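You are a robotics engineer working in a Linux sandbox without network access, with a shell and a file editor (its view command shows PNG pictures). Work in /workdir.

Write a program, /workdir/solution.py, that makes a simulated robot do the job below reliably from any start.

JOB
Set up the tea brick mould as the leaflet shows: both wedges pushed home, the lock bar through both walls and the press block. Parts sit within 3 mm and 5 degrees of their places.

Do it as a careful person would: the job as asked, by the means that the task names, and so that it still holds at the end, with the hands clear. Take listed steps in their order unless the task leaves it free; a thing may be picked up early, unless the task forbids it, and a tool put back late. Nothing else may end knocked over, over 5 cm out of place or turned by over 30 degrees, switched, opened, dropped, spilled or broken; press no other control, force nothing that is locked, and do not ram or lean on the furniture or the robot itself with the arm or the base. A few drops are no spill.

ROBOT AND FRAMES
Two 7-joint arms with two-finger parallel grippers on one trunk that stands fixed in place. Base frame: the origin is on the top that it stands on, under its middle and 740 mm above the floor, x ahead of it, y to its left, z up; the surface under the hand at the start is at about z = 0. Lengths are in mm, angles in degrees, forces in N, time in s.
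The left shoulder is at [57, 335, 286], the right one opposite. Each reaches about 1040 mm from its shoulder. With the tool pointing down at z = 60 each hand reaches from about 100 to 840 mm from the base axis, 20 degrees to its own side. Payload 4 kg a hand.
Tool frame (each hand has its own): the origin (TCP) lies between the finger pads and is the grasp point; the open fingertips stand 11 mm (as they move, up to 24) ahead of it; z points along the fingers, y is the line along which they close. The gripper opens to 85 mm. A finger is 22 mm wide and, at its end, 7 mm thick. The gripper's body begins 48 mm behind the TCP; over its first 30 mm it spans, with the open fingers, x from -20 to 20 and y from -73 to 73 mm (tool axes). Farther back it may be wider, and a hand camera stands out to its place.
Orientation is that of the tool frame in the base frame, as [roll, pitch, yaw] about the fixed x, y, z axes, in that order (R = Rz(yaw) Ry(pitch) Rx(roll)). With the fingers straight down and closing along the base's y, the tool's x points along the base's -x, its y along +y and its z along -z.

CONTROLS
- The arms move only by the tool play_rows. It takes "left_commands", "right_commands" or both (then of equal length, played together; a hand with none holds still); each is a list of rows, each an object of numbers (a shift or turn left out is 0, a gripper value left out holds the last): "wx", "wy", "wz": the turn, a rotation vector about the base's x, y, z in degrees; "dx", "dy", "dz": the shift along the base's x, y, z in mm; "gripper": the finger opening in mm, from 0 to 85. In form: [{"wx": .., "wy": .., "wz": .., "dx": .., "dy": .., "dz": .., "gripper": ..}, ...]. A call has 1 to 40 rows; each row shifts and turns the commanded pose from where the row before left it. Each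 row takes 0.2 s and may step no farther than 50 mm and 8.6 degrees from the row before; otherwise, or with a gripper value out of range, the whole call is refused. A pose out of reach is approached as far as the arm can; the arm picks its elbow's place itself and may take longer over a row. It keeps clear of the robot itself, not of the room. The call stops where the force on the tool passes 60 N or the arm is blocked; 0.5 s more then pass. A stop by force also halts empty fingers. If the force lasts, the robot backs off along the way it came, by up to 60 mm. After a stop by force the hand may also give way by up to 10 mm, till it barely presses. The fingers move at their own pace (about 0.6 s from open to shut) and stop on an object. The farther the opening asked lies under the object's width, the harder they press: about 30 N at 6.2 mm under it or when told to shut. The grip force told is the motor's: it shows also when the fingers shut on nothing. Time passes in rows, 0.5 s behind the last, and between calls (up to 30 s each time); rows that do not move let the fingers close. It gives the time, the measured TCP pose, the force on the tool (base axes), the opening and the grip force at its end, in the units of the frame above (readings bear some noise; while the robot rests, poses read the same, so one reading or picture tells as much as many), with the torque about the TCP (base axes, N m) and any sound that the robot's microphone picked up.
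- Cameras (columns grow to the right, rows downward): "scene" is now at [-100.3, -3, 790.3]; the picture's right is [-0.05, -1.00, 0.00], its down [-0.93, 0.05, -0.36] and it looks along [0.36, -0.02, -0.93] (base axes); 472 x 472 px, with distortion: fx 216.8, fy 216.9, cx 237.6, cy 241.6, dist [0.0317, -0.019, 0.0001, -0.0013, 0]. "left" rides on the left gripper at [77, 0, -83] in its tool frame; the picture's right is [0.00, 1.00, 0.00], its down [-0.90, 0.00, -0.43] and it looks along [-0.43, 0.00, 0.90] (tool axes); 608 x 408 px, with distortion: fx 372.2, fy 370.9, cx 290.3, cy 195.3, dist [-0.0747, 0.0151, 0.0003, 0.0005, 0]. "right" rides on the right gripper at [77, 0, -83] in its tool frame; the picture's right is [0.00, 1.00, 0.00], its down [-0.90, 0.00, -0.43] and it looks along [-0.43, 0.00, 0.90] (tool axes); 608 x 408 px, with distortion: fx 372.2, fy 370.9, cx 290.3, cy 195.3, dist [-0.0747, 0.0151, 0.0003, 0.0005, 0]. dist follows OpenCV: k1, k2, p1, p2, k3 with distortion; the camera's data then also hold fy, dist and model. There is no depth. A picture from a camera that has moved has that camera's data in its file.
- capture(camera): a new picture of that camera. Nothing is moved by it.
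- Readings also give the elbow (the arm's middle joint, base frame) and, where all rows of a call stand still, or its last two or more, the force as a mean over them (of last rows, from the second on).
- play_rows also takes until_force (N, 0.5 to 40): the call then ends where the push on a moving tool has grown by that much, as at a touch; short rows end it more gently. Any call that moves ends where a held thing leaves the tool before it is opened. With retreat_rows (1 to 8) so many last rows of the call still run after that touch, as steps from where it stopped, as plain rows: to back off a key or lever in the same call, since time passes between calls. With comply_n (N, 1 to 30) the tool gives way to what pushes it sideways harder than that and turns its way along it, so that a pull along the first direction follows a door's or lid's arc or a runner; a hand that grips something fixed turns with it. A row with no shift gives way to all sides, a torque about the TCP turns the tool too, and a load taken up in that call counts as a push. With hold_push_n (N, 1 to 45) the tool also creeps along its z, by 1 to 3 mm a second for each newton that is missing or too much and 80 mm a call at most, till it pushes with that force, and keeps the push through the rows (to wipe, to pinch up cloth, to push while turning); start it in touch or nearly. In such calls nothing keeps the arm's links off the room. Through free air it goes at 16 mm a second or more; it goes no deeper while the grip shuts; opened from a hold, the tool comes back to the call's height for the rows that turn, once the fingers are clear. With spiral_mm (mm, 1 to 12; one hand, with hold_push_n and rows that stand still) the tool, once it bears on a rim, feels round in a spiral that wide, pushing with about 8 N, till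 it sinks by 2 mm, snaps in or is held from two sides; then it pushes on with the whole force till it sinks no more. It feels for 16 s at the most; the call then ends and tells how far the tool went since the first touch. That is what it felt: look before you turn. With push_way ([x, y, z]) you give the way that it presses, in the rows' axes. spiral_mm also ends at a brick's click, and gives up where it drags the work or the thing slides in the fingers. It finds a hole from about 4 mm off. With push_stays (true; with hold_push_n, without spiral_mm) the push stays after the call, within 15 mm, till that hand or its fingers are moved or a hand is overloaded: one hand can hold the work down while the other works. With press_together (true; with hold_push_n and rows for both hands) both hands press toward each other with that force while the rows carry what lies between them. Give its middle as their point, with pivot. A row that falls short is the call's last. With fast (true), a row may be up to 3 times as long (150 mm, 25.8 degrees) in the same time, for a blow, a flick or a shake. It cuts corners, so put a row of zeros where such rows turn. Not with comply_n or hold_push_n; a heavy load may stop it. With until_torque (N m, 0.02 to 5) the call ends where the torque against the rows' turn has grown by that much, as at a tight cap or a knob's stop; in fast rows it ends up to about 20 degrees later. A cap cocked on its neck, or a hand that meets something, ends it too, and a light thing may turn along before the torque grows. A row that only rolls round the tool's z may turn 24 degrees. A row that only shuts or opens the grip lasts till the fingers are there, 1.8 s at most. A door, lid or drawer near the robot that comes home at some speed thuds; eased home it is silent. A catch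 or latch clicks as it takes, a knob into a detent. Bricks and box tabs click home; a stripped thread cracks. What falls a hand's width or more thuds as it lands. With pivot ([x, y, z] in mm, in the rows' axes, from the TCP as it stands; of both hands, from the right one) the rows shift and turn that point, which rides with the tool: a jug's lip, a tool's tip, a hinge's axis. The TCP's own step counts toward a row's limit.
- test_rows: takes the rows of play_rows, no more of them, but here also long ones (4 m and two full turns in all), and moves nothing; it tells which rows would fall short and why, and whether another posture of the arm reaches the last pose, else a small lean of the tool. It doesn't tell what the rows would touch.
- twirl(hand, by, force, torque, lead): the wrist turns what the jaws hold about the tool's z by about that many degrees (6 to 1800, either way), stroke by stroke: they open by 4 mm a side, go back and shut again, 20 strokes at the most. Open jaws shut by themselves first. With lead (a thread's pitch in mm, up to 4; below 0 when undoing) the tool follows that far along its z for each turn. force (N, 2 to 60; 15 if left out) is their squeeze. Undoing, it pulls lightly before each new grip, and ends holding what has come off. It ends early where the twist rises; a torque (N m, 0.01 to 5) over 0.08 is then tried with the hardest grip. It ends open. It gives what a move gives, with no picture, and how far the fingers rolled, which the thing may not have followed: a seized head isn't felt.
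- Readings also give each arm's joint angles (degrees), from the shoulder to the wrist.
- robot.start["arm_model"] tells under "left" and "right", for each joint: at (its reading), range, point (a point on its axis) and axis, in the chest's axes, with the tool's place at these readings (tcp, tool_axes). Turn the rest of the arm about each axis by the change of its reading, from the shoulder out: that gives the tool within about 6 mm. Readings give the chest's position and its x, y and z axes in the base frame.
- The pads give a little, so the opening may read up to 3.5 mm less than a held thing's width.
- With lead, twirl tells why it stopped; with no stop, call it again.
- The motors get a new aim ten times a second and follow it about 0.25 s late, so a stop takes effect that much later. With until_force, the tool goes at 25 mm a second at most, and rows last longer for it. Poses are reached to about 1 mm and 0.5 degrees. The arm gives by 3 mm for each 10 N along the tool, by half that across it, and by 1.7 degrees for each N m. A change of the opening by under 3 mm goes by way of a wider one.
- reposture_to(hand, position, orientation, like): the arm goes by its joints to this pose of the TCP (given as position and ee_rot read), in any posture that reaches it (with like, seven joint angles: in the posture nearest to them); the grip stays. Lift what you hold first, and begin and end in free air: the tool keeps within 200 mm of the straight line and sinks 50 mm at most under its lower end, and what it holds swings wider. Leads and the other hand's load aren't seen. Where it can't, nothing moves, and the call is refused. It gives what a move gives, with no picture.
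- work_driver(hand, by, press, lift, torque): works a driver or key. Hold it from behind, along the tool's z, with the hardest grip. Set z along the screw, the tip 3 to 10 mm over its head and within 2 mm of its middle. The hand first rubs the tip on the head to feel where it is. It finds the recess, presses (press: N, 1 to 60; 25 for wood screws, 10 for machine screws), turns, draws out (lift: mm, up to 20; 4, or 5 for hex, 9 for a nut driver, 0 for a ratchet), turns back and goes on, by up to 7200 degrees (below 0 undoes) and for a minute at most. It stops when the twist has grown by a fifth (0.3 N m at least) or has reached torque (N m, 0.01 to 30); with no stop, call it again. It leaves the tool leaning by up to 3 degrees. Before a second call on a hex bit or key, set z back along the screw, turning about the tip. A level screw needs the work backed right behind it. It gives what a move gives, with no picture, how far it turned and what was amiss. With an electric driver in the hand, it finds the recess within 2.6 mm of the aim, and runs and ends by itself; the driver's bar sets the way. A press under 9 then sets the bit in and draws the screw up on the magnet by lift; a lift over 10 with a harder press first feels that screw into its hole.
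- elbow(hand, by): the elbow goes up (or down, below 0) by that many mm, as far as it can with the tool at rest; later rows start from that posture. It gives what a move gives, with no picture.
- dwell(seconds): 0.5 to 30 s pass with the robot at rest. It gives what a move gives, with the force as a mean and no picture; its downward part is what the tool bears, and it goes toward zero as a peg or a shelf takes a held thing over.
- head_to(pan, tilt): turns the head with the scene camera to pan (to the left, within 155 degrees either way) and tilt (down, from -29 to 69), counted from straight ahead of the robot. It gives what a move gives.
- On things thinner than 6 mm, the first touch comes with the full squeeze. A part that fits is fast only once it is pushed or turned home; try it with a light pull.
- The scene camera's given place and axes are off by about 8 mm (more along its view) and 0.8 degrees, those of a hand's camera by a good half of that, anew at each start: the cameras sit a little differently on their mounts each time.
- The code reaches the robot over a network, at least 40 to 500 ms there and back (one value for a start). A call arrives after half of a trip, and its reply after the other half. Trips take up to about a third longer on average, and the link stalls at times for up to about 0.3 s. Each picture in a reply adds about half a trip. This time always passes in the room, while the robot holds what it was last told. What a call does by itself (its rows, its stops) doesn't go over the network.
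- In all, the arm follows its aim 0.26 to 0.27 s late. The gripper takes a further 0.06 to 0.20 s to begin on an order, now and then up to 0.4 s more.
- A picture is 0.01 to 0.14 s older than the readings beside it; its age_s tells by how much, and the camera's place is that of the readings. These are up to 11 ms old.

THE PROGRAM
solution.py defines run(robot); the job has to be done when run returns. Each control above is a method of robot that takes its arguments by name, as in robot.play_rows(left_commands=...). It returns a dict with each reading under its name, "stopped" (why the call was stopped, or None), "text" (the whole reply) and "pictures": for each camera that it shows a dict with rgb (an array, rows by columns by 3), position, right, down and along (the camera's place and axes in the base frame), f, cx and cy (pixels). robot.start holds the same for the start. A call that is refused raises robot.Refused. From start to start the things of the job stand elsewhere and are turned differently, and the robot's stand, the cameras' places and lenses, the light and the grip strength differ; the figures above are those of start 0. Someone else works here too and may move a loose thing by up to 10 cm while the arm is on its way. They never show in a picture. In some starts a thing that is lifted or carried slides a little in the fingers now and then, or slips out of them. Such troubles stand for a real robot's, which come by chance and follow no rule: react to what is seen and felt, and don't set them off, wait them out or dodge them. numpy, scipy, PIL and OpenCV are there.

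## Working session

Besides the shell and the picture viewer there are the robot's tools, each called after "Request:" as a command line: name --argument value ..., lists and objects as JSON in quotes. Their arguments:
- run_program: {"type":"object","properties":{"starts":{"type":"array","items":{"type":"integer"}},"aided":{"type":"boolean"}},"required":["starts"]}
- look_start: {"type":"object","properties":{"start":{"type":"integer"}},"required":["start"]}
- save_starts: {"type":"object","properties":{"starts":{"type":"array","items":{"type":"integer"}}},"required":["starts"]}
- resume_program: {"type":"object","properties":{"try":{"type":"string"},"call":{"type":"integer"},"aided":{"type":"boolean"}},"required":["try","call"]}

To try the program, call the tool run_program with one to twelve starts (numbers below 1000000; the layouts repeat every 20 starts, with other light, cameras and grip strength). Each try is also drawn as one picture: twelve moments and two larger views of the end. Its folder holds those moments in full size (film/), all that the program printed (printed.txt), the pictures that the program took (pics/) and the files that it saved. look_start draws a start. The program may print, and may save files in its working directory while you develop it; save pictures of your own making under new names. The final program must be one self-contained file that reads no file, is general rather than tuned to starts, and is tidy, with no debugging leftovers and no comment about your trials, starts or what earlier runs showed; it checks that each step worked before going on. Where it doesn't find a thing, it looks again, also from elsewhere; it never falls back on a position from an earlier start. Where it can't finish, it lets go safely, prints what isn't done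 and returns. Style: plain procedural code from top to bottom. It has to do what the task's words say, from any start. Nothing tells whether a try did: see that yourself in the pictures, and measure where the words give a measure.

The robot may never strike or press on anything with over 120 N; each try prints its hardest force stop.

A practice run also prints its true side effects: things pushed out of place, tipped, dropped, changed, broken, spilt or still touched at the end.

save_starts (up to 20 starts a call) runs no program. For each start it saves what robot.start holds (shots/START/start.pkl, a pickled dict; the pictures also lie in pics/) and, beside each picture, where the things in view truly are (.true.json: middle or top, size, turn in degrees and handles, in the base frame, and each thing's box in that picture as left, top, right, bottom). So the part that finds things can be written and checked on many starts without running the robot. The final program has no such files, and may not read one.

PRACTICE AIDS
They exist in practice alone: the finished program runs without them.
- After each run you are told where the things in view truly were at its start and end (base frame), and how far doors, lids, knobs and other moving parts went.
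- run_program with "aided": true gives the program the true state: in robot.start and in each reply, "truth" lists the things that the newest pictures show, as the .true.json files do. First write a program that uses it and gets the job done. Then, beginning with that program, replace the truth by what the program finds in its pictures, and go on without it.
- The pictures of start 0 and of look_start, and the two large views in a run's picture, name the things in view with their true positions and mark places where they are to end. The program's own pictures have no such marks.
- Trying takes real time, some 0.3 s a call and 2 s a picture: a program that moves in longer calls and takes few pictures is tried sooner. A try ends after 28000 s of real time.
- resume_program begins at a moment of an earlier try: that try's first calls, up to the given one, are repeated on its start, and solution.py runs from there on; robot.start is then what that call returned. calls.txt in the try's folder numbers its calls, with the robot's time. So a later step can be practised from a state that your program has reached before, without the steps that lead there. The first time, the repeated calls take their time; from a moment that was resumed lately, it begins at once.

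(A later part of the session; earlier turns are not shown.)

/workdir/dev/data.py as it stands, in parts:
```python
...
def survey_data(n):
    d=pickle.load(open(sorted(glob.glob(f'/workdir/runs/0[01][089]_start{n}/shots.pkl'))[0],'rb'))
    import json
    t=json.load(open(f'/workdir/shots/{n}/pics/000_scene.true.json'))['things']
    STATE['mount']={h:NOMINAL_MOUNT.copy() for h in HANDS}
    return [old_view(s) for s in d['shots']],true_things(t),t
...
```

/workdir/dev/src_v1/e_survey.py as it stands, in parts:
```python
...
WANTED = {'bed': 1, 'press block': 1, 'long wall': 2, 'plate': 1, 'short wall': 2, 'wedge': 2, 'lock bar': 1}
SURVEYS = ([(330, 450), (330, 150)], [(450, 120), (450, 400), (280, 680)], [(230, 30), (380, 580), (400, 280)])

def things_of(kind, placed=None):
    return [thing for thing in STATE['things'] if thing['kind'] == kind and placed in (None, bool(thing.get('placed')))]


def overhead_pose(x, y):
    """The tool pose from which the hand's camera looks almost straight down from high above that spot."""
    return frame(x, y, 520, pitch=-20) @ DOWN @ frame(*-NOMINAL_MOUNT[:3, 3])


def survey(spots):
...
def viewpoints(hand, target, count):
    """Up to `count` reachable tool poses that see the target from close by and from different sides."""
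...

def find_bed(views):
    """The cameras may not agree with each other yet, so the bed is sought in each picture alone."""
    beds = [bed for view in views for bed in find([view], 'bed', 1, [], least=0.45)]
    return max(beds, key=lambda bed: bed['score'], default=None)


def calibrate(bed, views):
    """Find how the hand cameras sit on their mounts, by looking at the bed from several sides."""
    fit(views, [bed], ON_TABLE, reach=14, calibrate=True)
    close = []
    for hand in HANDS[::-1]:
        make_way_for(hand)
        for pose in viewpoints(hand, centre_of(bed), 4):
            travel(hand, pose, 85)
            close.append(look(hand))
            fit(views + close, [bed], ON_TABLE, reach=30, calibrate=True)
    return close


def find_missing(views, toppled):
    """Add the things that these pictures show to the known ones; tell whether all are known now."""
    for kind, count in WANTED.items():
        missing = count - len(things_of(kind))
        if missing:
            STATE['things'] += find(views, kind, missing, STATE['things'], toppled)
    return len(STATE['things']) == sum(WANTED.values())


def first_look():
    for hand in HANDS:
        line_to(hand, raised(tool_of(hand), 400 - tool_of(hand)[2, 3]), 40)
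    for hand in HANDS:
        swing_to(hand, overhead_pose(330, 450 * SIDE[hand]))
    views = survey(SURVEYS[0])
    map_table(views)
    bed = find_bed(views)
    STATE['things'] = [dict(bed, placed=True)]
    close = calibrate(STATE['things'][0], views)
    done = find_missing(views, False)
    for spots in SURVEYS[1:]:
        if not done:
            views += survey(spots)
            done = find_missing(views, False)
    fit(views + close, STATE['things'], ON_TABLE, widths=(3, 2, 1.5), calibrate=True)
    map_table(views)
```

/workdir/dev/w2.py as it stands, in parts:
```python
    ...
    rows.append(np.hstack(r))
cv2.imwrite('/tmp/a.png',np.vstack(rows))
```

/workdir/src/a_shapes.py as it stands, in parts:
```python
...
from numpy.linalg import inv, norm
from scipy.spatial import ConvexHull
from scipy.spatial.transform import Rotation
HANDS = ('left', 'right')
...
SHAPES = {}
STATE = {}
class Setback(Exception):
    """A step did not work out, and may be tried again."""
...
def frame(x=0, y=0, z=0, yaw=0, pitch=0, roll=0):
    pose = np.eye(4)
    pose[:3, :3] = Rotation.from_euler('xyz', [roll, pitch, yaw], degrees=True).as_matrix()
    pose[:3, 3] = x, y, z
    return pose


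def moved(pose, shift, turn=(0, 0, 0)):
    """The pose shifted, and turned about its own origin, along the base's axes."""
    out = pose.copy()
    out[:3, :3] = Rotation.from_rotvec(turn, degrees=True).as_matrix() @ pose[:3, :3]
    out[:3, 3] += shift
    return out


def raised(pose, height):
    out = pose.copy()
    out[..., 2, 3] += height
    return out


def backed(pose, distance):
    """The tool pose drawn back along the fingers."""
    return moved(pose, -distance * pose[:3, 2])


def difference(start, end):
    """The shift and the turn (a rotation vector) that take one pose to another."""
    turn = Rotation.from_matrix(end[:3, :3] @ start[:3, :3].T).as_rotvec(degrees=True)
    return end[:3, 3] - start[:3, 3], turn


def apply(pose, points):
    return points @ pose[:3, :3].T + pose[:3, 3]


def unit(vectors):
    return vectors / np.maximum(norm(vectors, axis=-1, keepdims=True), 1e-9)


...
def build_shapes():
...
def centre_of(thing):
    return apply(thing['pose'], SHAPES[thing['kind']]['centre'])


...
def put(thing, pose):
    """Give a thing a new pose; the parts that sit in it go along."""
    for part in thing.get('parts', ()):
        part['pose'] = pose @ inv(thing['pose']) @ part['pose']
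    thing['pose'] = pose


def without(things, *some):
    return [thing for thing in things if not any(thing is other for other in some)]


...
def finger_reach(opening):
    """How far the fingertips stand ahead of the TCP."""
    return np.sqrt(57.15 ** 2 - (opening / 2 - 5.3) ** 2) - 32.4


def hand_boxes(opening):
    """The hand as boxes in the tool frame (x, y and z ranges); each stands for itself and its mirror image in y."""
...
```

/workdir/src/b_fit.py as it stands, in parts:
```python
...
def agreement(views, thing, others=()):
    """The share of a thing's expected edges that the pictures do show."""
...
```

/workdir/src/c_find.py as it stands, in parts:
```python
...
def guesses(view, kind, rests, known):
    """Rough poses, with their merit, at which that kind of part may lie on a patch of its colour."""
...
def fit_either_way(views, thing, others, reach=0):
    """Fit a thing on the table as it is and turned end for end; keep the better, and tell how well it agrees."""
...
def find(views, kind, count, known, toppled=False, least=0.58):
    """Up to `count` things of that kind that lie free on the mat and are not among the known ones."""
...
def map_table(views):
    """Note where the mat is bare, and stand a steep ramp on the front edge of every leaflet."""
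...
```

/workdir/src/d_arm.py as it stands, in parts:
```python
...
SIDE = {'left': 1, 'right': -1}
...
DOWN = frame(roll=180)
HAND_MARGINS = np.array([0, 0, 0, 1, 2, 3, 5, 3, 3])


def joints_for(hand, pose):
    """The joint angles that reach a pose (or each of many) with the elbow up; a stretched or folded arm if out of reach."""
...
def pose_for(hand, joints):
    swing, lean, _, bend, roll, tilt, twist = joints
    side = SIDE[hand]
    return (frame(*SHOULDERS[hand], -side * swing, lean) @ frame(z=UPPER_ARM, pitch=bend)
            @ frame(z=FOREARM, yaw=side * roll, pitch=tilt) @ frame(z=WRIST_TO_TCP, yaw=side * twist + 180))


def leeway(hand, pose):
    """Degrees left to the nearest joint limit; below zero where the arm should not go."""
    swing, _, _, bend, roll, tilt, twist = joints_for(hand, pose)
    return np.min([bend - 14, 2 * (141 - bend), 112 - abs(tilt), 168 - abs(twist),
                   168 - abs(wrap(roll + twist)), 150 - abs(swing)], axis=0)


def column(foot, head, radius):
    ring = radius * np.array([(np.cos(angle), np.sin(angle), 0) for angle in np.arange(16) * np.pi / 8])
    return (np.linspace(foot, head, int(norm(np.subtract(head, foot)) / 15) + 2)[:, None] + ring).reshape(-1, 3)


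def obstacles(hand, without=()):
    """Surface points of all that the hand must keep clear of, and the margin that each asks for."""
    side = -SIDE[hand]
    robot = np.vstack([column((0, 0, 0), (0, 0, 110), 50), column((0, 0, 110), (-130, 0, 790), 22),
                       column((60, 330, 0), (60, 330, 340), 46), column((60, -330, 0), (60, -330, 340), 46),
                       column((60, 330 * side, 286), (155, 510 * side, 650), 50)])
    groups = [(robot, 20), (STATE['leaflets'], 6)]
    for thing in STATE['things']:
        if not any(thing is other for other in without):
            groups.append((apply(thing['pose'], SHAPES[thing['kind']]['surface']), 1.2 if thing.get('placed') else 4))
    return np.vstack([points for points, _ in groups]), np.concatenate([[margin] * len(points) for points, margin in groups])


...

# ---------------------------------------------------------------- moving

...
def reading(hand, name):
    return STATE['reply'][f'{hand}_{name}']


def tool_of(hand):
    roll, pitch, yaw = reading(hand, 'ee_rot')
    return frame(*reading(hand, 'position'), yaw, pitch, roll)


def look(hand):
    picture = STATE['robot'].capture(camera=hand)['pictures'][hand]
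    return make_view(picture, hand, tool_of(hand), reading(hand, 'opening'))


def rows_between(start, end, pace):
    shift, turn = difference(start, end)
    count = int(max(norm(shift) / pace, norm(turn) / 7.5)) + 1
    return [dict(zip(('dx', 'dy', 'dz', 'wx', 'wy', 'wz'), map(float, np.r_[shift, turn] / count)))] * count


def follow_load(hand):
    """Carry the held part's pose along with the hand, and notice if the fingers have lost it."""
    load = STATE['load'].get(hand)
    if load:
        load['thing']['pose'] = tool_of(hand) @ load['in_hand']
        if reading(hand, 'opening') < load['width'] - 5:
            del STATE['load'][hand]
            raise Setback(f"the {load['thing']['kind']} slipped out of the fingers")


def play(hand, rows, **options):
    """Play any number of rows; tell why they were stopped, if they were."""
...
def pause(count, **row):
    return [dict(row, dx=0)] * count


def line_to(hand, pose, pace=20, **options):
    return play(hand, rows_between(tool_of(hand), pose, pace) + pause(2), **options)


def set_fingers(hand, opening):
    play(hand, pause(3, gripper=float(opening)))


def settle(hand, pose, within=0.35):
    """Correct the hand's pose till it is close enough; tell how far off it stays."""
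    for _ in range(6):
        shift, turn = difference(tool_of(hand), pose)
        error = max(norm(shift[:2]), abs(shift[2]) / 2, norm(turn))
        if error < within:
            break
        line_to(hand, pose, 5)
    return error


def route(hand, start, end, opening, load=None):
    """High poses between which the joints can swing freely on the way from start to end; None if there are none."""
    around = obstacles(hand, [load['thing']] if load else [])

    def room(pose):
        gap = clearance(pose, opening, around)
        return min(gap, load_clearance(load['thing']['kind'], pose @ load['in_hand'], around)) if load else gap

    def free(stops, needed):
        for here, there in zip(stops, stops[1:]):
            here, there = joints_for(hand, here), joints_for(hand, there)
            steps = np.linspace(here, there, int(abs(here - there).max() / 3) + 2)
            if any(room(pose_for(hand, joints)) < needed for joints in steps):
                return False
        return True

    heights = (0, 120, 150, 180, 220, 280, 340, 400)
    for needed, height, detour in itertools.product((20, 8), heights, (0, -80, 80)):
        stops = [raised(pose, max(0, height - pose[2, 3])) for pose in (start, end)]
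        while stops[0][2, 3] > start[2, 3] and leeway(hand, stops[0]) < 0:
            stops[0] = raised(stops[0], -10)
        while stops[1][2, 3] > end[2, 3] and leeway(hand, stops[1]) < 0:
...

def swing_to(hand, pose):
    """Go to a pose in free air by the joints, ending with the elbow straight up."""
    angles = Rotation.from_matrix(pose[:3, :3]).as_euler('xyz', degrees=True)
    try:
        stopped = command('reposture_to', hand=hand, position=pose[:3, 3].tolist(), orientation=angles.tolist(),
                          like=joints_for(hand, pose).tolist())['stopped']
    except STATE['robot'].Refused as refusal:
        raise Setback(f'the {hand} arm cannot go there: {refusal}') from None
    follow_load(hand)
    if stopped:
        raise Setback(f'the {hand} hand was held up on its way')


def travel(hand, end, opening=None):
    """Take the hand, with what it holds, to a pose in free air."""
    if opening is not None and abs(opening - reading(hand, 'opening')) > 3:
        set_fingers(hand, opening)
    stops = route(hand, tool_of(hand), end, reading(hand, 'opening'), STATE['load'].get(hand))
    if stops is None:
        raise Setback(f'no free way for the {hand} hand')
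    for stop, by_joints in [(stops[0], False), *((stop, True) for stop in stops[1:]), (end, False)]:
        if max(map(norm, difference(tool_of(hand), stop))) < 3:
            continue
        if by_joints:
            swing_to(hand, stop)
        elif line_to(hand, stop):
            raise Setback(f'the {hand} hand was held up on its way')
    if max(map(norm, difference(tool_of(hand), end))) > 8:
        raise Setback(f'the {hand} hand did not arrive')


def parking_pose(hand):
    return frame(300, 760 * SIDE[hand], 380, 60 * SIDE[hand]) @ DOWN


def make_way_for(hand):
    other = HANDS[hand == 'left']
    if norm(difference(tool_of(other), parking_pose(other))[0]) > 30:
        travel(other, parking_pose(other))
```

View /workdir/runs/014_start9/film.png

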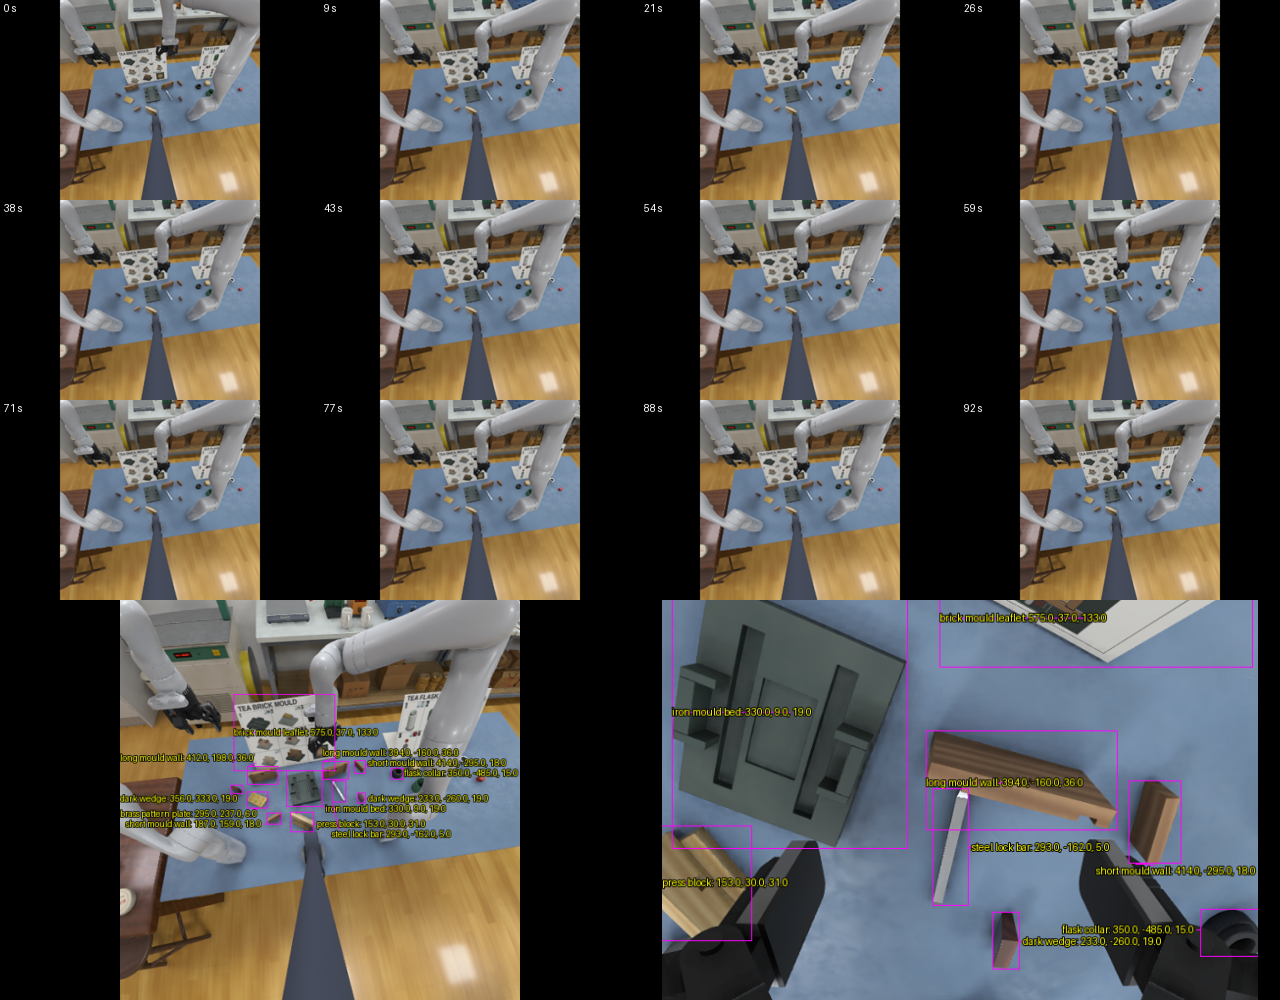

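```bash
cd /workdir && python - <<'EOF'
def sub(f,a,b):
    s=open(f).read(); assert a in s,(f,a); open(f,'w').write(s.replace(a,b,1))
def cut(f,a,b,new):
    s=open(f).read(); i=s.index(a); j=s.index(b,i) if b else len(s); open(f,'w').write(s[:i]+new+s[j:])
sub('src/a_shapes.py',"""    return moved(pose, -distance * pose[:3, 2])""","""    return pose @ frame(z=-distance)""")
f='src/d_arm.py'
cut(f,'def obstacles','# ---------------------------------------------------------------- moving','''def obstacles(hand, spared=None):
    """Surface points of all that the hand must keep clear of, each with the margin that it asks for."""
    side = -SIDE[hand]
    robot = np.vstack([column((0, 0, 0), (0, 0, 110), 50), column((0, 0, 110), (-130, 0, 790), 22),
                       column((60, 330, 0), (60, 330, 340), 46), column((60, -330, 0), (60, -330, 340), 46),
                       column((60, 330 * side, 286), (155, 510 * side, 650), 50)])
    groups = [(robot, 20), (STATE['leaflets'], 6)]
    for thing in without(STATE['things'], spared):
        groups.append((apply(thing['pose'], SHAPES[thing['kind']]['surface']), 4 if is_loose(thing) else 1.2))
    return np.vstack([np.insert(points, 3, margin, axis=1) for points, margin in groups])


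def box_clearance(boxes, extra, pose, around, floor):
    """The least room left between boxes at a pose and the obstacles or a floor, after their margins."""
    low, high = boxes[:, ::2], boxes[:, 1::2]
    local = apply(inv(pose), around[:, :3])
    local[:, 1] = abs(local[:, 1])
    near = ((local > low.min(0) - 50) & (local < high.max(0) + 50)).all(1)
    gaps = norm(np.maximum(np.maximum(low[:, None] - local[near], local[near] - high[:, None]), 0), axis=2)
    up = pose[2, :3] * (1, -np.sign(pose[2, 1]), 1)
    heights = pose[2, 3] + np.minimum(low * up, high * up).sum(1) - floor
    return min((gaps - around[near, 3] - extra[:, None]).min(initial=30), (heights - extra).min())


def clearance(pose, opening, around, floor=1.2):
    return box_clearance(hand_boxes(min(opening, 85)), HAND_MARGINS, pose, around, floor)


def load_clearance(kind, pose, around, floor):
    corners = SHAPES[kind]['corners']
    bounds = np.stack([corners.min(0), corners.max(0)], 1).reshape(1, 6)
    return box_clearance(bounds, np.zeros(1), pose, around, floor)


''')
cut(f,'def line_to','def swing_to','''def line_to(hand, pose, pace=20, **options):
    """Go straight to a pose. The arm scatters round its aim by half a millimetre, so a small miss counts only in part."""
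    start = tool_of(hand)
    shift, turn = difference(STATE['aim'][hand], start)
    if norm(shift) < 2 and norm(turn) < 1:
        start = moved(STATE['aim'][hand], 0.4 * shift, 0.4 * turn)
    STATE['aim'][hand] = pose
    return play(hand, rows_between(start, pose, pace) + pause(2), **options)


def set_fingers(hand, opening):
    play(hand, pause(3, gripper=float(min(opening, 85))))


def route(hand, start, end, opening, load=None):
    """High poses between which the joints can swing freely on the way from start to end; None if there are none."""
    around = obstacles(hand, load and load['thing'])

    def room(pose):
        gap = clearance(pose, opening, around, TRAVEL_FLOOR)
        return min(gap, load_clearance(load['thing']['kind'], pose @ load['in_hand'], around, TRAVEL_FLOOR)) if load else gap

    def free(stops, needed):
        for here, there in zip(stops, stops[1:]):
            here, there = joints_for(hand, here), joints_for(hand, there)
            steps = np.linspace(here, there, int(abs(here - there).max() / 3) + 2)
            if any(room(pose_for(hand, joints)) < needed for joints in steps):
                return False
        return True

    def lifted(pose, height):
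        heights = np.arange(height, pose[2, 3], -10)
        return next((stop for stop in (raised(pose, z - pose[2, 3]) for z in heights) if leeway(hand, stop) > 0), pose)

    lowest = 240 if max(start[2, 3], end[2, 3]) > 330 else 0
    heights = [height for height in (0, 120, 150, 180, 210, 240, 290, 340, 400) if height >= lowest]
    for needed, height, detour in itertools.product((20, 8), heights, (0, -80, 80)):
        stops = [lifted(start, height), lifted(end, height)]
        if detour:
            middle = pose_for(hand, np.mean([joints_for(hand, stop) for stop in stops], axis=0))
            stops.insert(1, moved(middle, (detour, 0, max(0, height - middle[2, 3]))))
        if (not detour or leeway(hand, stops[1]) > 0) and free(stops, needed):
            return stops
    return None


''')
sub(f,"HAND_MARGINS = np.array([0, 0, 0, 1, 2, 3, 5, 3, 3])\n","HAND_MARGINS = np.array([0, 0, 0, 1, 2, 3, 5, 3, 3])\nTRAVEL_FLOOR = 56\n")
cut(f,'def travel','def parking_pose','''def travel(hand, end, opening=None):
    """Take the hand, with what it holds, to a pose in free air; the fingers change their opening once it has risen."""
    openings = reading(hand, 'opening'), opening or reading(hand, 'opening')
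    stops = route(hand, tool_of(hand), end, max(openings), STATE['load'].get(hand))
    if stops is None:
        raise Setback(f'no free way for the {hand} hand')
    for stop, by_joints in [(stops[0], False), *((stop, True) for stop in stops[1:]), (end, False)]:
        if max(map(norm, difference(tool_of(hand), stop))) > 3:
            if by_joints:
                swing_to(hand, stop)
            elif line_to(hand, stop):
                raise Setback(f'the {hand} hand was held up on its way')
        if opening and abs(opening - reading(hand, 'opening')) > 3:
            set_fingers(hand, opening)
    if max(map(norm, difference(tool_of(hand), end))) > 8:
        raise Setback(f'the {hand} hand did not arrive')


''')
sub('src/a_shapes.py',"def without(things","""def is_loose(thing):
    return thing['kind'] != 'bed' and 'seat' not in thing


def without(things""")
EOF
cat > src/f_plan.py <<'EOF'
# ---------------------------------------------------------------- choosing a grip

# Ways to hold each kind of part: the axis along which the fingers close, its width there, and spots for the fingertips.
HOLDS = {'plate': [(1, 52.4, [(x, 0, 7) for x in (0, -20, 20)]), (2, 10.6, [(x, 0, 5.3) for x in (-10, 10)])],
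         'long wall': [(1, 14.8, [(x, 0, 54) for x in (0, -24, 24)]), (2, 71.8, [(x, 0, 35.9) for x in (-24, 24)])],
         'short wall': [(1, 11.9, [(x, 0, 25) for x in (0, -8, 8)]), (0, 62.6, [(0, 0, 22)])],
         'wedge': [(0, 39.8, [(0, y, 30) for y in (4, 6, 8)] + [(0, -1, 24)]), (1, 15.8, [(0, 0, 28)]),
                   (2, 37.8, [(0, -2.5, 18.9)])],
         'press block': [(1, 13.7, [(x, 0, 48) for x in (0, -20, 20)]), (2, 61.8, [(x, 0, 30.9) for x in (-20, 20)])],
         'lock bar': [(1, 9.9, [(x, 0, 5) for x in (-20, 20)])]}
# Where each kind of part sits on the bed, on one side or at one end; the other is half a turn away.
SEATS = {'plate': frame(z=15.4), 'long wall': frame(0, 34.5, 10.3), 'short wall': frame(48.2, 0, 18.2, 90),
         'wedge': frame(0, 50.4, 18.2), 'press block': frame(z=40.6), 'lock bar': frame(z=62.4, yaw=90)}
HOVER = 78
# How far out of its seat the bar is when it comes down beside the mould, and when the hand takes its second grip.
BAR_START, BAR_REGRIP = 116, 38


def seats_for(kind):
    """The goals on the bed that a part of this kind may still go to. The bar may slide in from either side."""
    seats = [frame(yaw=turn) @ SEATS[kind] for turn in (0, 180)]
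    if kind == 'short wall':
        seats += [seat @ frame(yaw=180) for seat in seats]
    taken = [part['seat'][:2, 3] for part in seated(kind)]
    return [dict(seat=seat, pose=the_bed()['pose'] @ seat, side=side, cost=0)
            for seat, side in itertools.product(seats, (1, -1) if kind == 'lock bar' else (0,))
            if all(norm(seat[:2, 3] - place) > 5 for place in taken)]


def free_places(thing):
    """Goals on bare spots of the mat where a part can be set down, to be gripped afresh."""
    spots = FLOOR_PLAN[::3, ::3][STATE['bare'][::3, ::3]][:, :2]
    around = obstacles('left', thing)
    room = KDTree(around[around[:, 2] < 140, :2]).query(spots)[0]
    others = [centre_of(other)[:2] for other in STATE['things']]
    spots, room = (values[KDTree(others).query(spots)[0] < 150] for values in (spots, room))
    reach = norm(SHAPES[thing['kind']]['corners'][:, :2], axis=1).max()
    goals = []
    for ideal in ((380, 0), (400, 300), (400, -300)):
        costs = norm(spots - ideal, axis=1) / 100 + np.maximum(0, 110 - room) / 15 + 100 * (room < reach + 12)
        if costs.min() < 100:
            goals += [dict(pose=frame(*spots[costs.argmin()], 0, yaw) @ rest, cost=costs.min() / 3, dead_end=0)
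                      for rest, yaw in itertools.product(SHAPES[thing['kind']]['rests'], range(0, 360, 30))]
    return goals


def turns_needed(kind, pose):
    """How many quarter turns in the hand it takes to stand a resting part upright."""
    up = pose[2, :3]
    if up[2] > 0.9:
        return 0
    return 1 if abs(up[2]) < 0.5 and any(axis < 2 and abs(up[axis]) < 0.5 for axis, _, _ in HOLDS[kind]) else 2


def grips(kind, pose):
    """Tool poses, in the frame of a resting part, that come at it from above; the part's width there; their costs."""
    found = []
    for axis, width, spots in HOLDS[kind]:
        closing, downward = np.eye(3)[axis], -pose[2, :3]
        if abs(downward @ closing) > 0.5:
            continue
        downward = unit(downward - closing * (downward @ closing))
        for spot, sign, lean in itertools.product(spots, (1, -1), range(-70, 71, 10)):
            grip = frame(*spot)
            grip[:3, :3] = np.transpose([np.cross(sign * closing, downward), sign * closing, downward])
            grip = grip @ frame(pitch=lean)
            lever = norm(np.cross(spot - SHAPES[kind]['centre'], downward))
            found += [(backed(grip, finger_reach(width) - depth), width, lever / 15 - depth / 6) for depth in (10, 6, 3, 0, -2)]
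    return map(np.array, zip(*found))


def way_in(kind, goal, grip):
    """Poses that the tool goes through as it brings a part to a goal, from the outside in."""
    if goal.get('side'):
        poses = [goal['pose'] @ frame(goal['side'] * out) @ grip for out in (BAR_START, 2 * BAR_REGRIP, BAR_REGRIP)]
        return [raised(poses[0], 45), *poses]
    top = 80 if 'seat' not in goal else {'plate': 65, 'long wall': 80, 'press block': 55}.get(kind, 78)
    return [raised(goal['pose'] @ grip, rise) for rise in (top, 25, 10, 0)]


def can_take(thing, pose, grip, width, around):
    """Whether the open hand gets to that grip, and closes, without touching anything else."""
    own = np.insert(apply(pose, SHAPES[thing['kind']]['surface']), 3, 0, axis=1)
    tool = pose @ grip
    return (clearance(tool, width + 4, own) > 0 and clearance(tool, width, around) > 0
            and all(clearance(backed(tool, distance), width + 16, around) > 0 for distance in (0.7, 25, 50, HOVER)))


def plans(thing, pose, goals):
    """For each goal that a part at this pose can be brought to in one grip, the best plan; the best first."""
    kind = thing['kind']
    all_grips, widths, grip_costs = grips(kind, pose)
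    options = []
    for hand in HANDS:
        tools = pose @ all_grips
        slack = np.min([leeway(hand, poses) for poses in (tools, backed(tools, HOVER), raised(tools, 45))], axis=0)
        for number, goal in enumerate(goals):
            way = way_in(kind, goal, all_grips)
            least = np.min([slack, leeway(hand, way[0]), leeway(hand, way[-1])], axis=0)
            lean = np.degrees(np.arccos(np.clip(-np.maximum(tools[:, 2, 2], way[-1][:, 2, 2]), -1, 1)))
            costs = goal['cost'] + grip_costs + lean / 10 + np.maximum(0, 20 - least) / 5
            options += [(costs[index], hand, index, number) for index in np.flatnonzero((least > 0) & (lean < 72))]
    around = {hand: obstacles(hand, thing) for hand in HANDS}
    takeable, reached = {}, set()
    for cost, hand, index, number in sorted(options):
        grip, width, goal = all_grips[index], widths[index], goals[number]
        if (hand, index) not in takeable:
            takeable[hand, index] = can_take(thing, pose, grip, width, around[hand])
        if number not in reached and takeable[hand, index] and all(
                clearance(tool, width + 7, around[hand]) > 0 for tool in way_in(kind, goal, grip)[::-1]):
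            reached.add(number)
            yield dict(thing=thing, hand=hand, grip=grip, width=width, goal=goal, cost=cost)


def first_carry(thing, pose, carries, places):
    """The plan for the first of so many carries that take a part from this pose to a seat; None if there is none."""
    kind = thing['kind']
    if turns_needed(kind, pose) >= carries:
        return None
    if carries == 1:
        return next(plans(thing, pose, seats_for(kind)), None)
    goals = [goal for goal in places if max(turns_needed(kind, goal['pose']), goal['dead_end']) < carries - 1]
    for plan in plans(thing, pose, goals):
        if first_carry(thing, plan['goal']['pose'], carries - 1, places):
            return plan
        plan['goal']['dead_end'] = carries - 1
    return None


def next_carry(kind):
    """The best plan for any loose part of this kind: straight to its seat if it can be, else by way of the table."""
    choices = [(thing, free_places(thing)) for thing in STATE['things'] if thing['kind'] == kind and is_loose(thing)]
    if not choices:
        raise Setback(f'no loose {kind} is to be seen')
    for carries in (1, 2, 3, 4):
        found = [plan for thing, places in choices if (plan := first_carry(thing, thing['pose'], carries, places))]
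        if found:
            return min(found, key=lambda plan: plan['cost'])
    raise Setback(f'no grip brings the {kind} to its seat')


EOF
python - <<'EOF'
def sub(f,a,b):
    s=open(f).read(); assert a in s,(f,a); open(f,'w').write(s.replace(a,b,1))
def cut(f,a,b,new):
    s=open(f).read(); i=s.index(a); j=s.index(b,i) if b else len(s); open(f,'w').write(s[:i]+new+s[j:])
sub('/workdir/src/a_shapes.py','import ConvexHull','import ConvexHull, KDTree')
f='/workdir/src/e_survey.py'
cut(f,'def things_of','def overhead_pose','''def the_bed():
    return STATE['things'][0]


def seated(kind):
    return [part for part in the_bed()['parts'] if part['kind'] == kind]


''')
cut(f,'def find_bed',None,'''def calibrate(bed, views):
    """Find how the hand cameras sit on their mounts, by looking at the bed from several sides."""
    fit(views, [bed], ON_TABLE, reach=14, calibrate=True)
    close = []
    for hand in HANDS[::-1]:
        make_way_for(hand)
        for pose in viewpoints(hand, centre_of(bed), 4):
            travel(hand, pose, 85)
            close.append(look(hand))
            fit(views + close, [bed], ON_TABLE, reach=30, calibrate=True)
    if min((agreement([view], bed) for view in close), default=0) < 0.5:
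        raise Setback('the pictures of the bed do not agree')
    return close


def find_missing(views, toppled):
    """Add the things that these pictures show to the known ones; tell whether all are known now."""
    for kind, count in WANTED.items():
        missing = count - sum(thing['kind'] == kind for thing in STATE['things'])
        if missing:
            STATE['things'] += find(views, kind, missing, STATE['things'], kind in toppled)
    return len(STATE['things']) == sum(WANTED.values())


def find_parts(views):
    """Find all loose parts, taking more pictures while some are missing."""
    for spots in SURVEYS[1:]:
        if find_missing(views, STATE['dropped']):
            return
        views += survey(spots)
    find_missing(views, STATE['dropped'])
    find_missing(views, WANTED)


def first_look():
    """Find the bed, calibrate the hand cameras on it, and find the parts."""
    STATE.update(things=[], mount={hand: NOMINAL_MOUNT for hand in HANDS})
    views, beds = [], []
    for spots in SURVEYS:
        if not beds:
            views += survey(spots)
            map_table(views)
            beds = [bed for view in views for bed in find([view], 'bed', 1, [], least=0.45)]
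    if not beds:
        raise Setback('the bed is not to be seen')
    STATE['things'] = [dict(max(beds, key=lambda bed: bed['score']), parts=[])]
    close = calibrate(the_bed(), views)
    find_parts(views)
    fit(views + close, STATE['things'], ON_TABLE, widths=(3, 2, 1.5), calibrate=True)
    map_table(views)
    STATE['calibrated'] = True


def find_mould(views):
    """Find the bed again, with the parts that sit in it; tell whether it is there."""
    bed, results = the_bed(), []
    rough = [pose for view in views for _, pose in guesses(view, 'bed', SHAPES['bed']['rests'], [])]
    last = bed['pose']
    for pose in [last, *rough, *(pose @ frame(yaw=180) for pose in rough)]:
        put(bed, pose)
        fit(views, [bed], ON_TABLE, bed['parts'], reach=8)
        mould = [bed, *bed['parts']]
        score = np.mean([agreement(views, thing, mould) for thing in mould]) * min(1, agreement(views, bed, mould) / 0.55)
        results.append((score - norm(difference(last, bed['pose'])[1]) / 3000, bed['pose']))
    score, pose = max(results, key=lambda result: result[0])
    put(bed, pose if score > 0.4 else last)
    return score > 0.4


def look_again():
    """After a setback nothing is taken for granted: find the mould and all loose parts afresh."""
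    views = survey(SURVEYS[0])
    for spots in SURVEYS[1:]:
        if find_mould(views):
            break
        views += survey(spots)
    STATE['things'] = [the_bed(), *the_bed()['parts']]
    find_parts(views)
    map_table(views)


''')
EOF
cat > src/g_steps.py <<'EOF'
# ---------------------------------------------------------------- picking and seating

ORDER = ('plate', 'long wall', 'long wall', 'short wall', 'short wall', 'wedge', 'wedge', 'press block', 'lock bar')
IN_HAND = (4, 0.4, 4, 0.3, 4, 0.5)
IN_SEAT = (0.5, 0.5, 0.1, 0.3, 0.1, 0.4)
# Heights over the seat at which a part first meets a narrow gap, the highest first.
ENTRIES = {'plate': (2.7,), 'long wall': (7.8,), 'short wall': (64,), 'wedge': (20,), 'press block': (41.5, 13.5)}
# Where to try next, in mm across the way in, when a part does not enter.
SEARCH = [(0, 0), (0, 0), (0.8, 0), (-0.8, 0), (0, 0.8), (0, -0.8), (0, 0), (0.9, 0.9), (-0.9, -0.9), (0.9, -0.9), (-0.9, 0.9),
          (1.6, 0), (-1.6, 0), (0, 1.6), (0, -1.6)]


def take_hold(hand, thing, width):
    set_fingers(hand, 0)
    if not -4.5 < reading(hand, 'opening') - width < 1.5:
        raise Setback(f"the fingers did not close on the {thing['kind']}")
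    STATE['load'][hand] = dict(thing=thing, width=width, in_hand=inv(tool_of(hand)) @ thing['pose'], origin=tool_of(hand))


def let_go(hand):
    set_fingers(hand, STATE['load'].pop(hand)['width'] + 7)


def rise(hand, height):
    line_to(hand, raised(tool_of(hand), height), 8)


def pick(plan):
    """Take the part and lift it. Returns False, with the hand still open, if it lies otherwise than was planned for."""
    hand, thing, width = plan['hand'], plan['thing'], plan['width']
    planned = thing['pose']
    make_way_for(hand)
    travel(hand, backed(planned @ plan['grip'], HOVER), min(width + 16, 85))
    if fit_either_way([look(hand)], thing, STATE['things'], reach=24) < 0.5:
        raise Setback(f"the {thing['kind']} is not where it was")
    if max(map(norm, difference(planned, thing['pose']))) > 5:
        return False
    for distance in (HOVER - 15, 4, 0):
        if line_to(hand, backed(thing['pose'] @ plan['grip'], distance), 5, until_force=6) and distance:
            raise Setback(f"the fingers met something on their way to the {thing['kind']}")
    take_hold(hand, thing, width)
    rise(hand, 45)
    check_load(hand, look(hand))
    return True


def check_load(hand, view):
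    """Measure how the part sits in the fingers; tell how well the picture bears that out."""
    load = STATE['load'][hand]
    fit([view], [load['thing']], IN_HAND, axes=view['tool'], reach=16)
    load['in_hand'] = inv(view['tool']) @ load['thing']['pose']
    return agreement([view], load['thing'])


def check_mould(view):
    """Measure where the bed and the parts in it are; tell how well the picture bears that out."""
    bed = the_bed()
    fit([view], [bed], (3, 3, 0.02, 0.01, 0.01, 2), STATE['things'], widths=(4, 2, 1.5))
    if agreement([view], bed, STATE['things']) < 0.6:
        fit([view], [bed], ON_TABLE, STATE['things'], reach=30)
    fit([view], bed['parts'], IN_SEAT, STATE['things'], axes=bed['pose'], widths=(3, 2, 1.5))
    return agreement([view], bed, STATE['things'])


def on_bed(thing, point):
    return apply(inv(the_bed()['pose']) @ thing['pose'], np.array(point, float))


def aim(kind, seat):
    """The seat, in the base frame, adjusted to where the parts around it really are."""
    seat = seat.copy()
    walls = sorted(seated('long wall'), key=lambda wall: on_bed(wall, (0, 0, 0))[1])
    if kind == 'short wall':
        near, far = (max((on_bed(wall, (x, -2.5, 72)) for x in (-48.2, 48.2)), key=lambda end: end[0] * seat[0, 3]) for wall in walls)
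        seat = moved(seat, 0, (0, 0, np.degrees(np.arctan2(near[0] - far[0], far[1] - near[1]))))
        seat[:2, 3] = (near + far)[:2] / 2
    elif kind == 'wedge':
        face = on_bed(walls[int(seat[1, 3] > 0)], (0, 7.4, 35))[1]
        seat[1, 3] = face + np.sign(face) * 8.5
    elif kind == 'press block':
        seat[0, 3] = np.mean([on_bed(wall, (0, 0, 36))[0] for wall in seated('short wall')])
        seat[1, 3] = np.mean([on_bed(wall, (0, 0, 72))[1] for wall in walls])
    elif kind == 'lock bar':
        near, far = (on_bed(wall, (0, 0, 57.15)) for wall in walls)
        seat = moved(seat, 0, (0, 0, np.degrees(np.arctan2(near[0] - far[0], far[1] - near[1]))))
        seat[0, 3] = (near + far)[0] / 2
    return the_bed()['pose'] @ seat


def take_aim(hand, seat):
    """Look at the mould and the held part; give the tool pose that has the part in its seat."""
    view, load = look(hand), STATE['load'][hand]
    if check_load(hand, view) < 0.4:
        raise Setback(f"the {load['thing']['kind']} has shifted in the fingers")
    if check_mould(view) < 0.5:
        raise Setback('the bed is not where it was')
    return aim(load['thing']['kind'], seat) @ inv(load['in_hand'])


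def height_over(hand, pose):
    return tool_of(hand)[2, 3] - pose[2, 3]


def lower_into_seat(hand, kind, seat):
    """Bring the held part down through each narrow gap, feeling its way, till it rests in its seat."""
    home = take_aim(hand, seat)
    outward = (the_bed()['pose'] @ seat)[:3, 1] * (kind == 'wedge')
    line_to(hand, moved(raised(home, height_over(hand, home) - 3), 2.5 * outward), 4, until_force=5)
    for entry in ENTRIES[kind]:
        line_to(hand, moved(raised(home, entry + 4), 2.5 * outward), 4, until_force=5)
        for offset in SEARCH:
            home = moved(take_aim(hand, seat), the_bed()['pose'][:3, :2] @ offset + 1.2 * outward)
            line_to(hand, raised(home, entry + 2), 1, until_force=4)
            line_to(hand, raised(home, entry - 5), 1, until_force=4)
            if height_over(hand, home) < max(entry - 2.5, 1.3):
                break
            rise(hand, 4)
        else:
            raise Setback(f'the {kind} does not go in')
    home = moved(home, -1.2 * outward)
    if height_over(hand, home) > 5:
        line_to(hand, raised(home, 3), 4, until_force=8)
    line_to(hand, raised(home, -4), 1, until_force=6)
    if kind == 'wedge':
        line_to(hand, raised(home, -12), 1, until_force=22)
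    if abs(height_over(hand, home)) > 2:
        raise Setback(f'the {kind} does not come down to its seat')


def slide_bar_in(hand, goal):
    """Slide the held bar through the walls and the block, then take it by its end and push it to the middle."""
    load = STATE['load'][hand]
    home = take_aim(hand, goal['seat'])
    outward = aim('lock bar', goal['seat'])[:3, 0] * goal['side']
    across = np.transpose([np.cross(outward, (0, 0, 1)), (0, 0, 1)])
    line_to(hand, moved(home, BAR_START * outward), 4, until_force=5)
    for offset in SEARCH:
        home = moved(take_aim(hand, goal['seat']), 1.5 * across @ offset)
        out = difference(home, tool_of(hand))[0] @ outward
        line_to(hand, moved(home, (out - 2) * outward), 2, until_force=5)
        line_to(hand, moved(home, BAR_REGRIP * outward), 3, until_force=6)
        if difference(home, tool_of(hand))[0] @ outward < BAR_REGRIP + 3:
            break
        line_to(hand, moved(tool_of(hand), 7 * outward), 3)
    else:
        raise Setback('the lock bar does not go in')
    let_go(hand)
    line_to(hand, moved(home, 2 * BAR_REGRIP * outward), 5, until_force=6)
    take_hold(hand, load['thing'], load['width'])
    rest = difference(load['thing']['pose'], aim('lock bar', goal['seat']))[0] @ outward
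    if line_to(hand, moved(tool_of(hand), rest * outward), 3, until_force=8):
        raise Setback('the lock bar does not go through')


def set_down(hand, pose):
    """Lower the held part to where the tool is at that pose, till it touches, and leave it there."""
    travel(hand, raised(pose, 80))
    if not line_to(hand, raised(pose, 5), 5, until_force=4):
        line_to(hand, raised(pose, -6), 1, until_force=3)
    let_go(hand)
    rise(hand, 70)


def carry(plan):
    """Take the part just picked to its goal. Tell whether it is seated now."""
    hand, thing, goal = plan['hand'], plan['thing'], plan['goal']
    grip = inv(STATE['load'][hand]['in_hand'])
    if 'seat' not in goal:
        set_down(hand, goal['pose'] @ grip)
        thing['pose'] = goal['pose']
        return False
    travel(hand, way_in(thing['kind'], goal, grip)[0])
    if thing['kind'] == 'lock bar':
        slide_bar_in(hand, goal)
    else:
        lower_into_seat(hand, thing['kind'], goal['seat'])
    let_go(hand)
    thing['seat'] = goal['seat']
    the_bed()['parts'].append(thing)
    rise(hand, 60)
    check_mould(look(hand))
    return True


def seat_part(kind):
    for _ in range(10):
        plan = next_carry(kind)
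        if pick(plan) and carry(plan):
            return
    raise Setback(f'the {kind} does not get to its seat')


def free_hands():
    """Put back whatever a hand still holds, and lift both hands clear."""
    for hand in HANDS:
        load = STATE['load'].get(hand)
        if load:
            rise(hand, max(0, 100 - load['thing']['pose'][2, 3]))
            set_down(hand, load['origin'])
        elif tool_of(hand)[2, 3] < 150:
            set_fingers(hand, reading(hand, 'opening') + 7)
            rise(hand, 70)


def start_high():
    for hand in HANDS:
        line_to(hand, raised(tool_of(hand), 400 - tool_of(hand)[2, 3]), 40)
    for hand in HANDS:
        swing_to(hand, overhead_pose(330, 450 * SIDE[hand]))


def run(robot):
    build_shapes()
    STATE.update(robot=robot, reply=robot.start, things=[], load={}, leaflets=np.zeros((0, 3)), calibrated=False,
                 dropped=set(), aim={hand: np.eye(4) for hand in HANDS})
    start_high()
    for attempt in range(MOST_ATTEMPTS):
        try:
            if attempt:
                free_hands()
            if STATE['calibrated']:
                look_again()
            else:
                first_look()
            for kind in ORDER[len(the_bed()['parts']):]:
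                seat_part(kind)
            break
        except Setback as setback:
            print('Setback:', setback)
    for hand in HANDS:
        make_way_for(hand)


MOST_ATTEMPTS = 3
EOF
python - <<'EOF'
def sub(f,a,b):
    s=open(f).read(); assert a in s,(f,a); open(f,'w').write(s.replace(a,b,1))
sub('/workdir/src/d_arm.py',"""            del STATE['load'][hand]
""","""            del STATE['load'][hand]
            STATE['dropped'].add(load['thing']['kind'])
""")
EOF
cat > dev/t4.py <<'EOF'
exec(open('/workdir/dev/data.py').read())
F=pickle.load(open('dev/survey_fit.pkl','rb'))
for n in map(int,sys.argv[1:]):
    views,_,t=survey_data(n); STATE['mount'],things=F[n]
    map_table(views); STATE['things']=things; things[0]['parts']=[]; assert things[0]['kind']=='bed'
    line=''; t0=time.time()
    for kind in ORDER:
        line+=' '+kind[:2]+':'
        while True:
            try: p=next_carry(kind)
            except Setback as e:
                line+='NONE'; x=[x for x in things if x['kind']==kind and is_loose(x)][0]; g=seats_for(kind)[0]; x.update(pose=g['pose'],seat=g['seat']); things[0]['parts'].append(x); break
            x=p['thing']; g=p['grip']; a=x['pose']@g; b=way_in(kind,p['goal'],g)[0]
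            r=route(p['hand'],raised(a,45),b,p['width'],dict(thing=x,in_hand=inv(g)))
            r0=route(p['hand'],parking_pose(p['hand']),backed(a,HOVER),min(85,p['width']+16))
            line+=f"{p['hand'][0]}{p['cost']:.0f}t{np.degrees(np.arccos(-g[2,2])):.0f}"+(' NOROUTE' if r is None else f'h{max(q[2,3] for q in r):.0f}')+(' NOROUTE0' if r0 is None else '')
            x['pose']=p['goal']['pose']
            if 'seat' in p['goal']: x['seat']=p['goal']['seat']; things[0]['parts'].append(x); break
            line+='>'
    print(n,round(time.time()-t0),line,flush=True)
EOF
export OMP_NUM_THREADS=1 OPENBLAS_NUM_THREADS=1
(timeout 550 python dev/t4.py 0 1 2 3 4 5 6 7 8 9 > /tmp/o1 2>&1 &  timeout 550 python dev/t4.py 10 11 12 13 14 15 16 17 18 19 > /tmp/o2 2>&1; wait); cat /tmp/o1 /tmp/o2
```

```text
0 8  pl:r-0t0h120 lo:r-2t0h159 lo:r-2t0h159 sh:l-2t0h150 sh:l-0t10h120>r2t10h150 NOROUTE0 we:r-1t0h150 NOROUTE0 we:l1t20h122>r-1t0h150 pr:l-1t10h180 lo:r1t0h134
1 3  pl:r-0t0h120 lo:l-2t0h159 lo:l-2t0h159 sh:l-2t0h150 sh:r-1t0h290 we:l-1t0h150 we:r-1t0h150 pr:l-2t0h180 lo:NONE
2 6  pl:r-0t0h120 lo:r-2t0h159 lo:l-2t0h159 sh:l-2t0h150 sh:r4t10h150 we:l-1t0h150 we:l-1t10 NOROUTE NOROUTE0>r-0t0h150 pr:l-2t0h340 lo:l1t0h150
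3 147  pl:l6t30h120 lo:r1t20h158 lo:l5t30h180 sh:l3t20h180 sh:l5t20h150 we:l1t20h150 we:NONE pr:r0t20 NOROUTE lo:l3t10h137
4 6  pl:r-0t0h120 lo:l-2t0h159 lo:l-2t0h180 sh:r-2t0h150 sh:l-0t10h150>l-2t0h150 we:l-1t0h150 we:l-1t0h150 pr:l-2t0h158 lo:r1t0h150
5 2  pl:r-0t0h120 lo:r-2t0h159 lo:l-2t0h180 sh:l-2t0h150 sh:l-2t0h150 we:l-1t0h150 we:l-1t0h150 pr:r0t20h180 lo:l1t0h150
6 5  pl:r0t0h120 lo:l-2t0h159 lo:l-2t0h159 sh:r-2t0h150 sh:r0t10h150 we:r-1t0h150 we:l3t40h340>r2t0h150 pr:l-2t0h180 lo:l1t0h150
7 3  pl:r1t10h290 lo:l-2t0h159 lo:r-2t0h159 sh:l-2t0h150 sh:r-2t0h150 we:l-1t0h150 we:r-1t0h150 pr:l3t20 NOROUTE lo:r1t0h180
8 5  pl:r-0t0h120 lo:l-2t0h159 lo:l-2t0h180 sh:l-2t0h150 sh:r-2t0h150 we:l-1t0h150 we:l-0t10h122>l-1t0h150 pr:l-2t0h180 lo:l1t0h134
9 3  pl:r-0t0h120 lo:l-2t0h159 lo:l-2t0h180 sh:r-2t0h150 sh:r-2t0h150 we:l-1t0h150 we:l1t0h150 pr:l-2t0h180 lo:l1t0h150
10 3  pl:r-0t0h340 lo:r-2t0h159 lo:r1t10h180 sh:r-2t0h150 sh:l2t20h150 we:r-1t0h150 we:r0t10h180 pr:l-1t10h180 lo:l1t0h134
11 3  pl:r-0t0h120 lo:l-2t0h159 lo:l-2t0h159 sh:l-2t0h150 sh:r-2t0h150 we:l-1t0h150 we:l1t20h150 pr:l-2t0h180 lo:NONE
12 3  pl:r-0t0h120 lo:l-2t0h159 lo:l-2t0h159 sh:r-2t0h150 sh:r1t10h150 we:l-1t0h150 we:l-1t0h180 pr:l-1t10h180 lo:l1t0h134
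13 3  pl:r-0t0h120 lo:l-2t0h159 lo:l-2t0h180 sh:l-2t0h150 sh:l-2t0h150 we:l-1t0h150 we:r-1t0h150 pr:l-2t0h180 lo:NONE
14 2  pl:l-0t0h120 lo:r-2t0h159 lo:l-2t0h180 sh:l-2t0h150 sh:l-2t0h150 we:r-1t0h150 we:r1t0h150 pr:l-1t10h290 lo:r1t0h134
15 3  pl:r-0t0h120 lo:l-2t0h159 lo:l-2t0h159 sh:r-2t0h150 sh:r-2t0h150 we:r-1t0h150 we:r1t20h180 pr:l-2t0h180 lo:l3t10h180>l1t0h150
16 2  pl:r-0t0h120 lo:r-2t0h159 lo:l-2t0h180 sh:l-2t0h150 sh:l-2t0h180 we:l-1t0h150 we:r0t10h143 pr:l-1t10h158 lo:l1t0h134
17 6  pl:r-0t0h120 lo:l-2t0h159 lo:l-2t0h180 sh:l-2t0h150 sh:l5t10h180 we:r-1t0h150 we:l-0t10 NOROUTE>l-1t0h150 NOROUTE0 pr:l-2t0h180 lo:l1t0h134
18 6  pl:r-0t0h120 lo:l-2t0h159 lo:l-2t0h159 sh:l-2t0h290 sh:r-1t0h150>l-2t0h150 we:r-1t0h150 we:l1t10h150 pr:l5t40 NOROUTE lo:r1t0h134
19 3  pl:r1t10h400 lo:l-2t0h159 lo:l-2t0h159 sh:l-1t0h150 sh:l0t10h150 we:r-1t0h340 we:r2t0h150 pr:l-2t0h180 lo:r1t0h134
```

```bash
cd /workdir && export OMP_NUM_THREADS=1 OPENBLAS_NUM_THREADS=1 && cat > dev/t6.py <<'EOF'
exec(open('/workdir/dev/data.py').read())
F=pickle.load(open('dev/survey_fit.pkl','rb'))
ims=[]
for n in map(int,sys.argv[1:]):
    views,_,t=survey_data(n); STATE['mount'],things=F[n]
    map_table(views); STATE['things']=things; things[0]['parts']=[]
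    im=np.full((400,660,3),255,np.uint8); k=0.5
    P=lambda p:(int(380-p[1]*k),int(350-p[0]*k))
    for p in FLOOR_PLAN[STATE['bare']]: cv2.circle(im,P(p),2,(250,225,210),-1)
    for p in obstacles('left'):
        if p[2]<340: cv2.circle(im,P(p),1,(0,0,int(min(255,p[2]*1.5))),-1)
    for x in things: cv2.putText(im,x['kind'][:2]+x['kind'][-1],P(x['pose'][:3,3]+(-15,-15,0)),0,0.4,(0,140,0))
    cv2.putText(im,str(n),(10,25),0,0.8,(0,0,0),2)
    ims.append(im)
cv2.imwrite('/tmp/a.png',np.vstack([np.hstack(ims[i:i+2]) for i in range(0,len(ims),2)]))
EOF
python dev/t6.py 1 11 13 3 0 2 7 17 18 19
```

```text
(no output)
```

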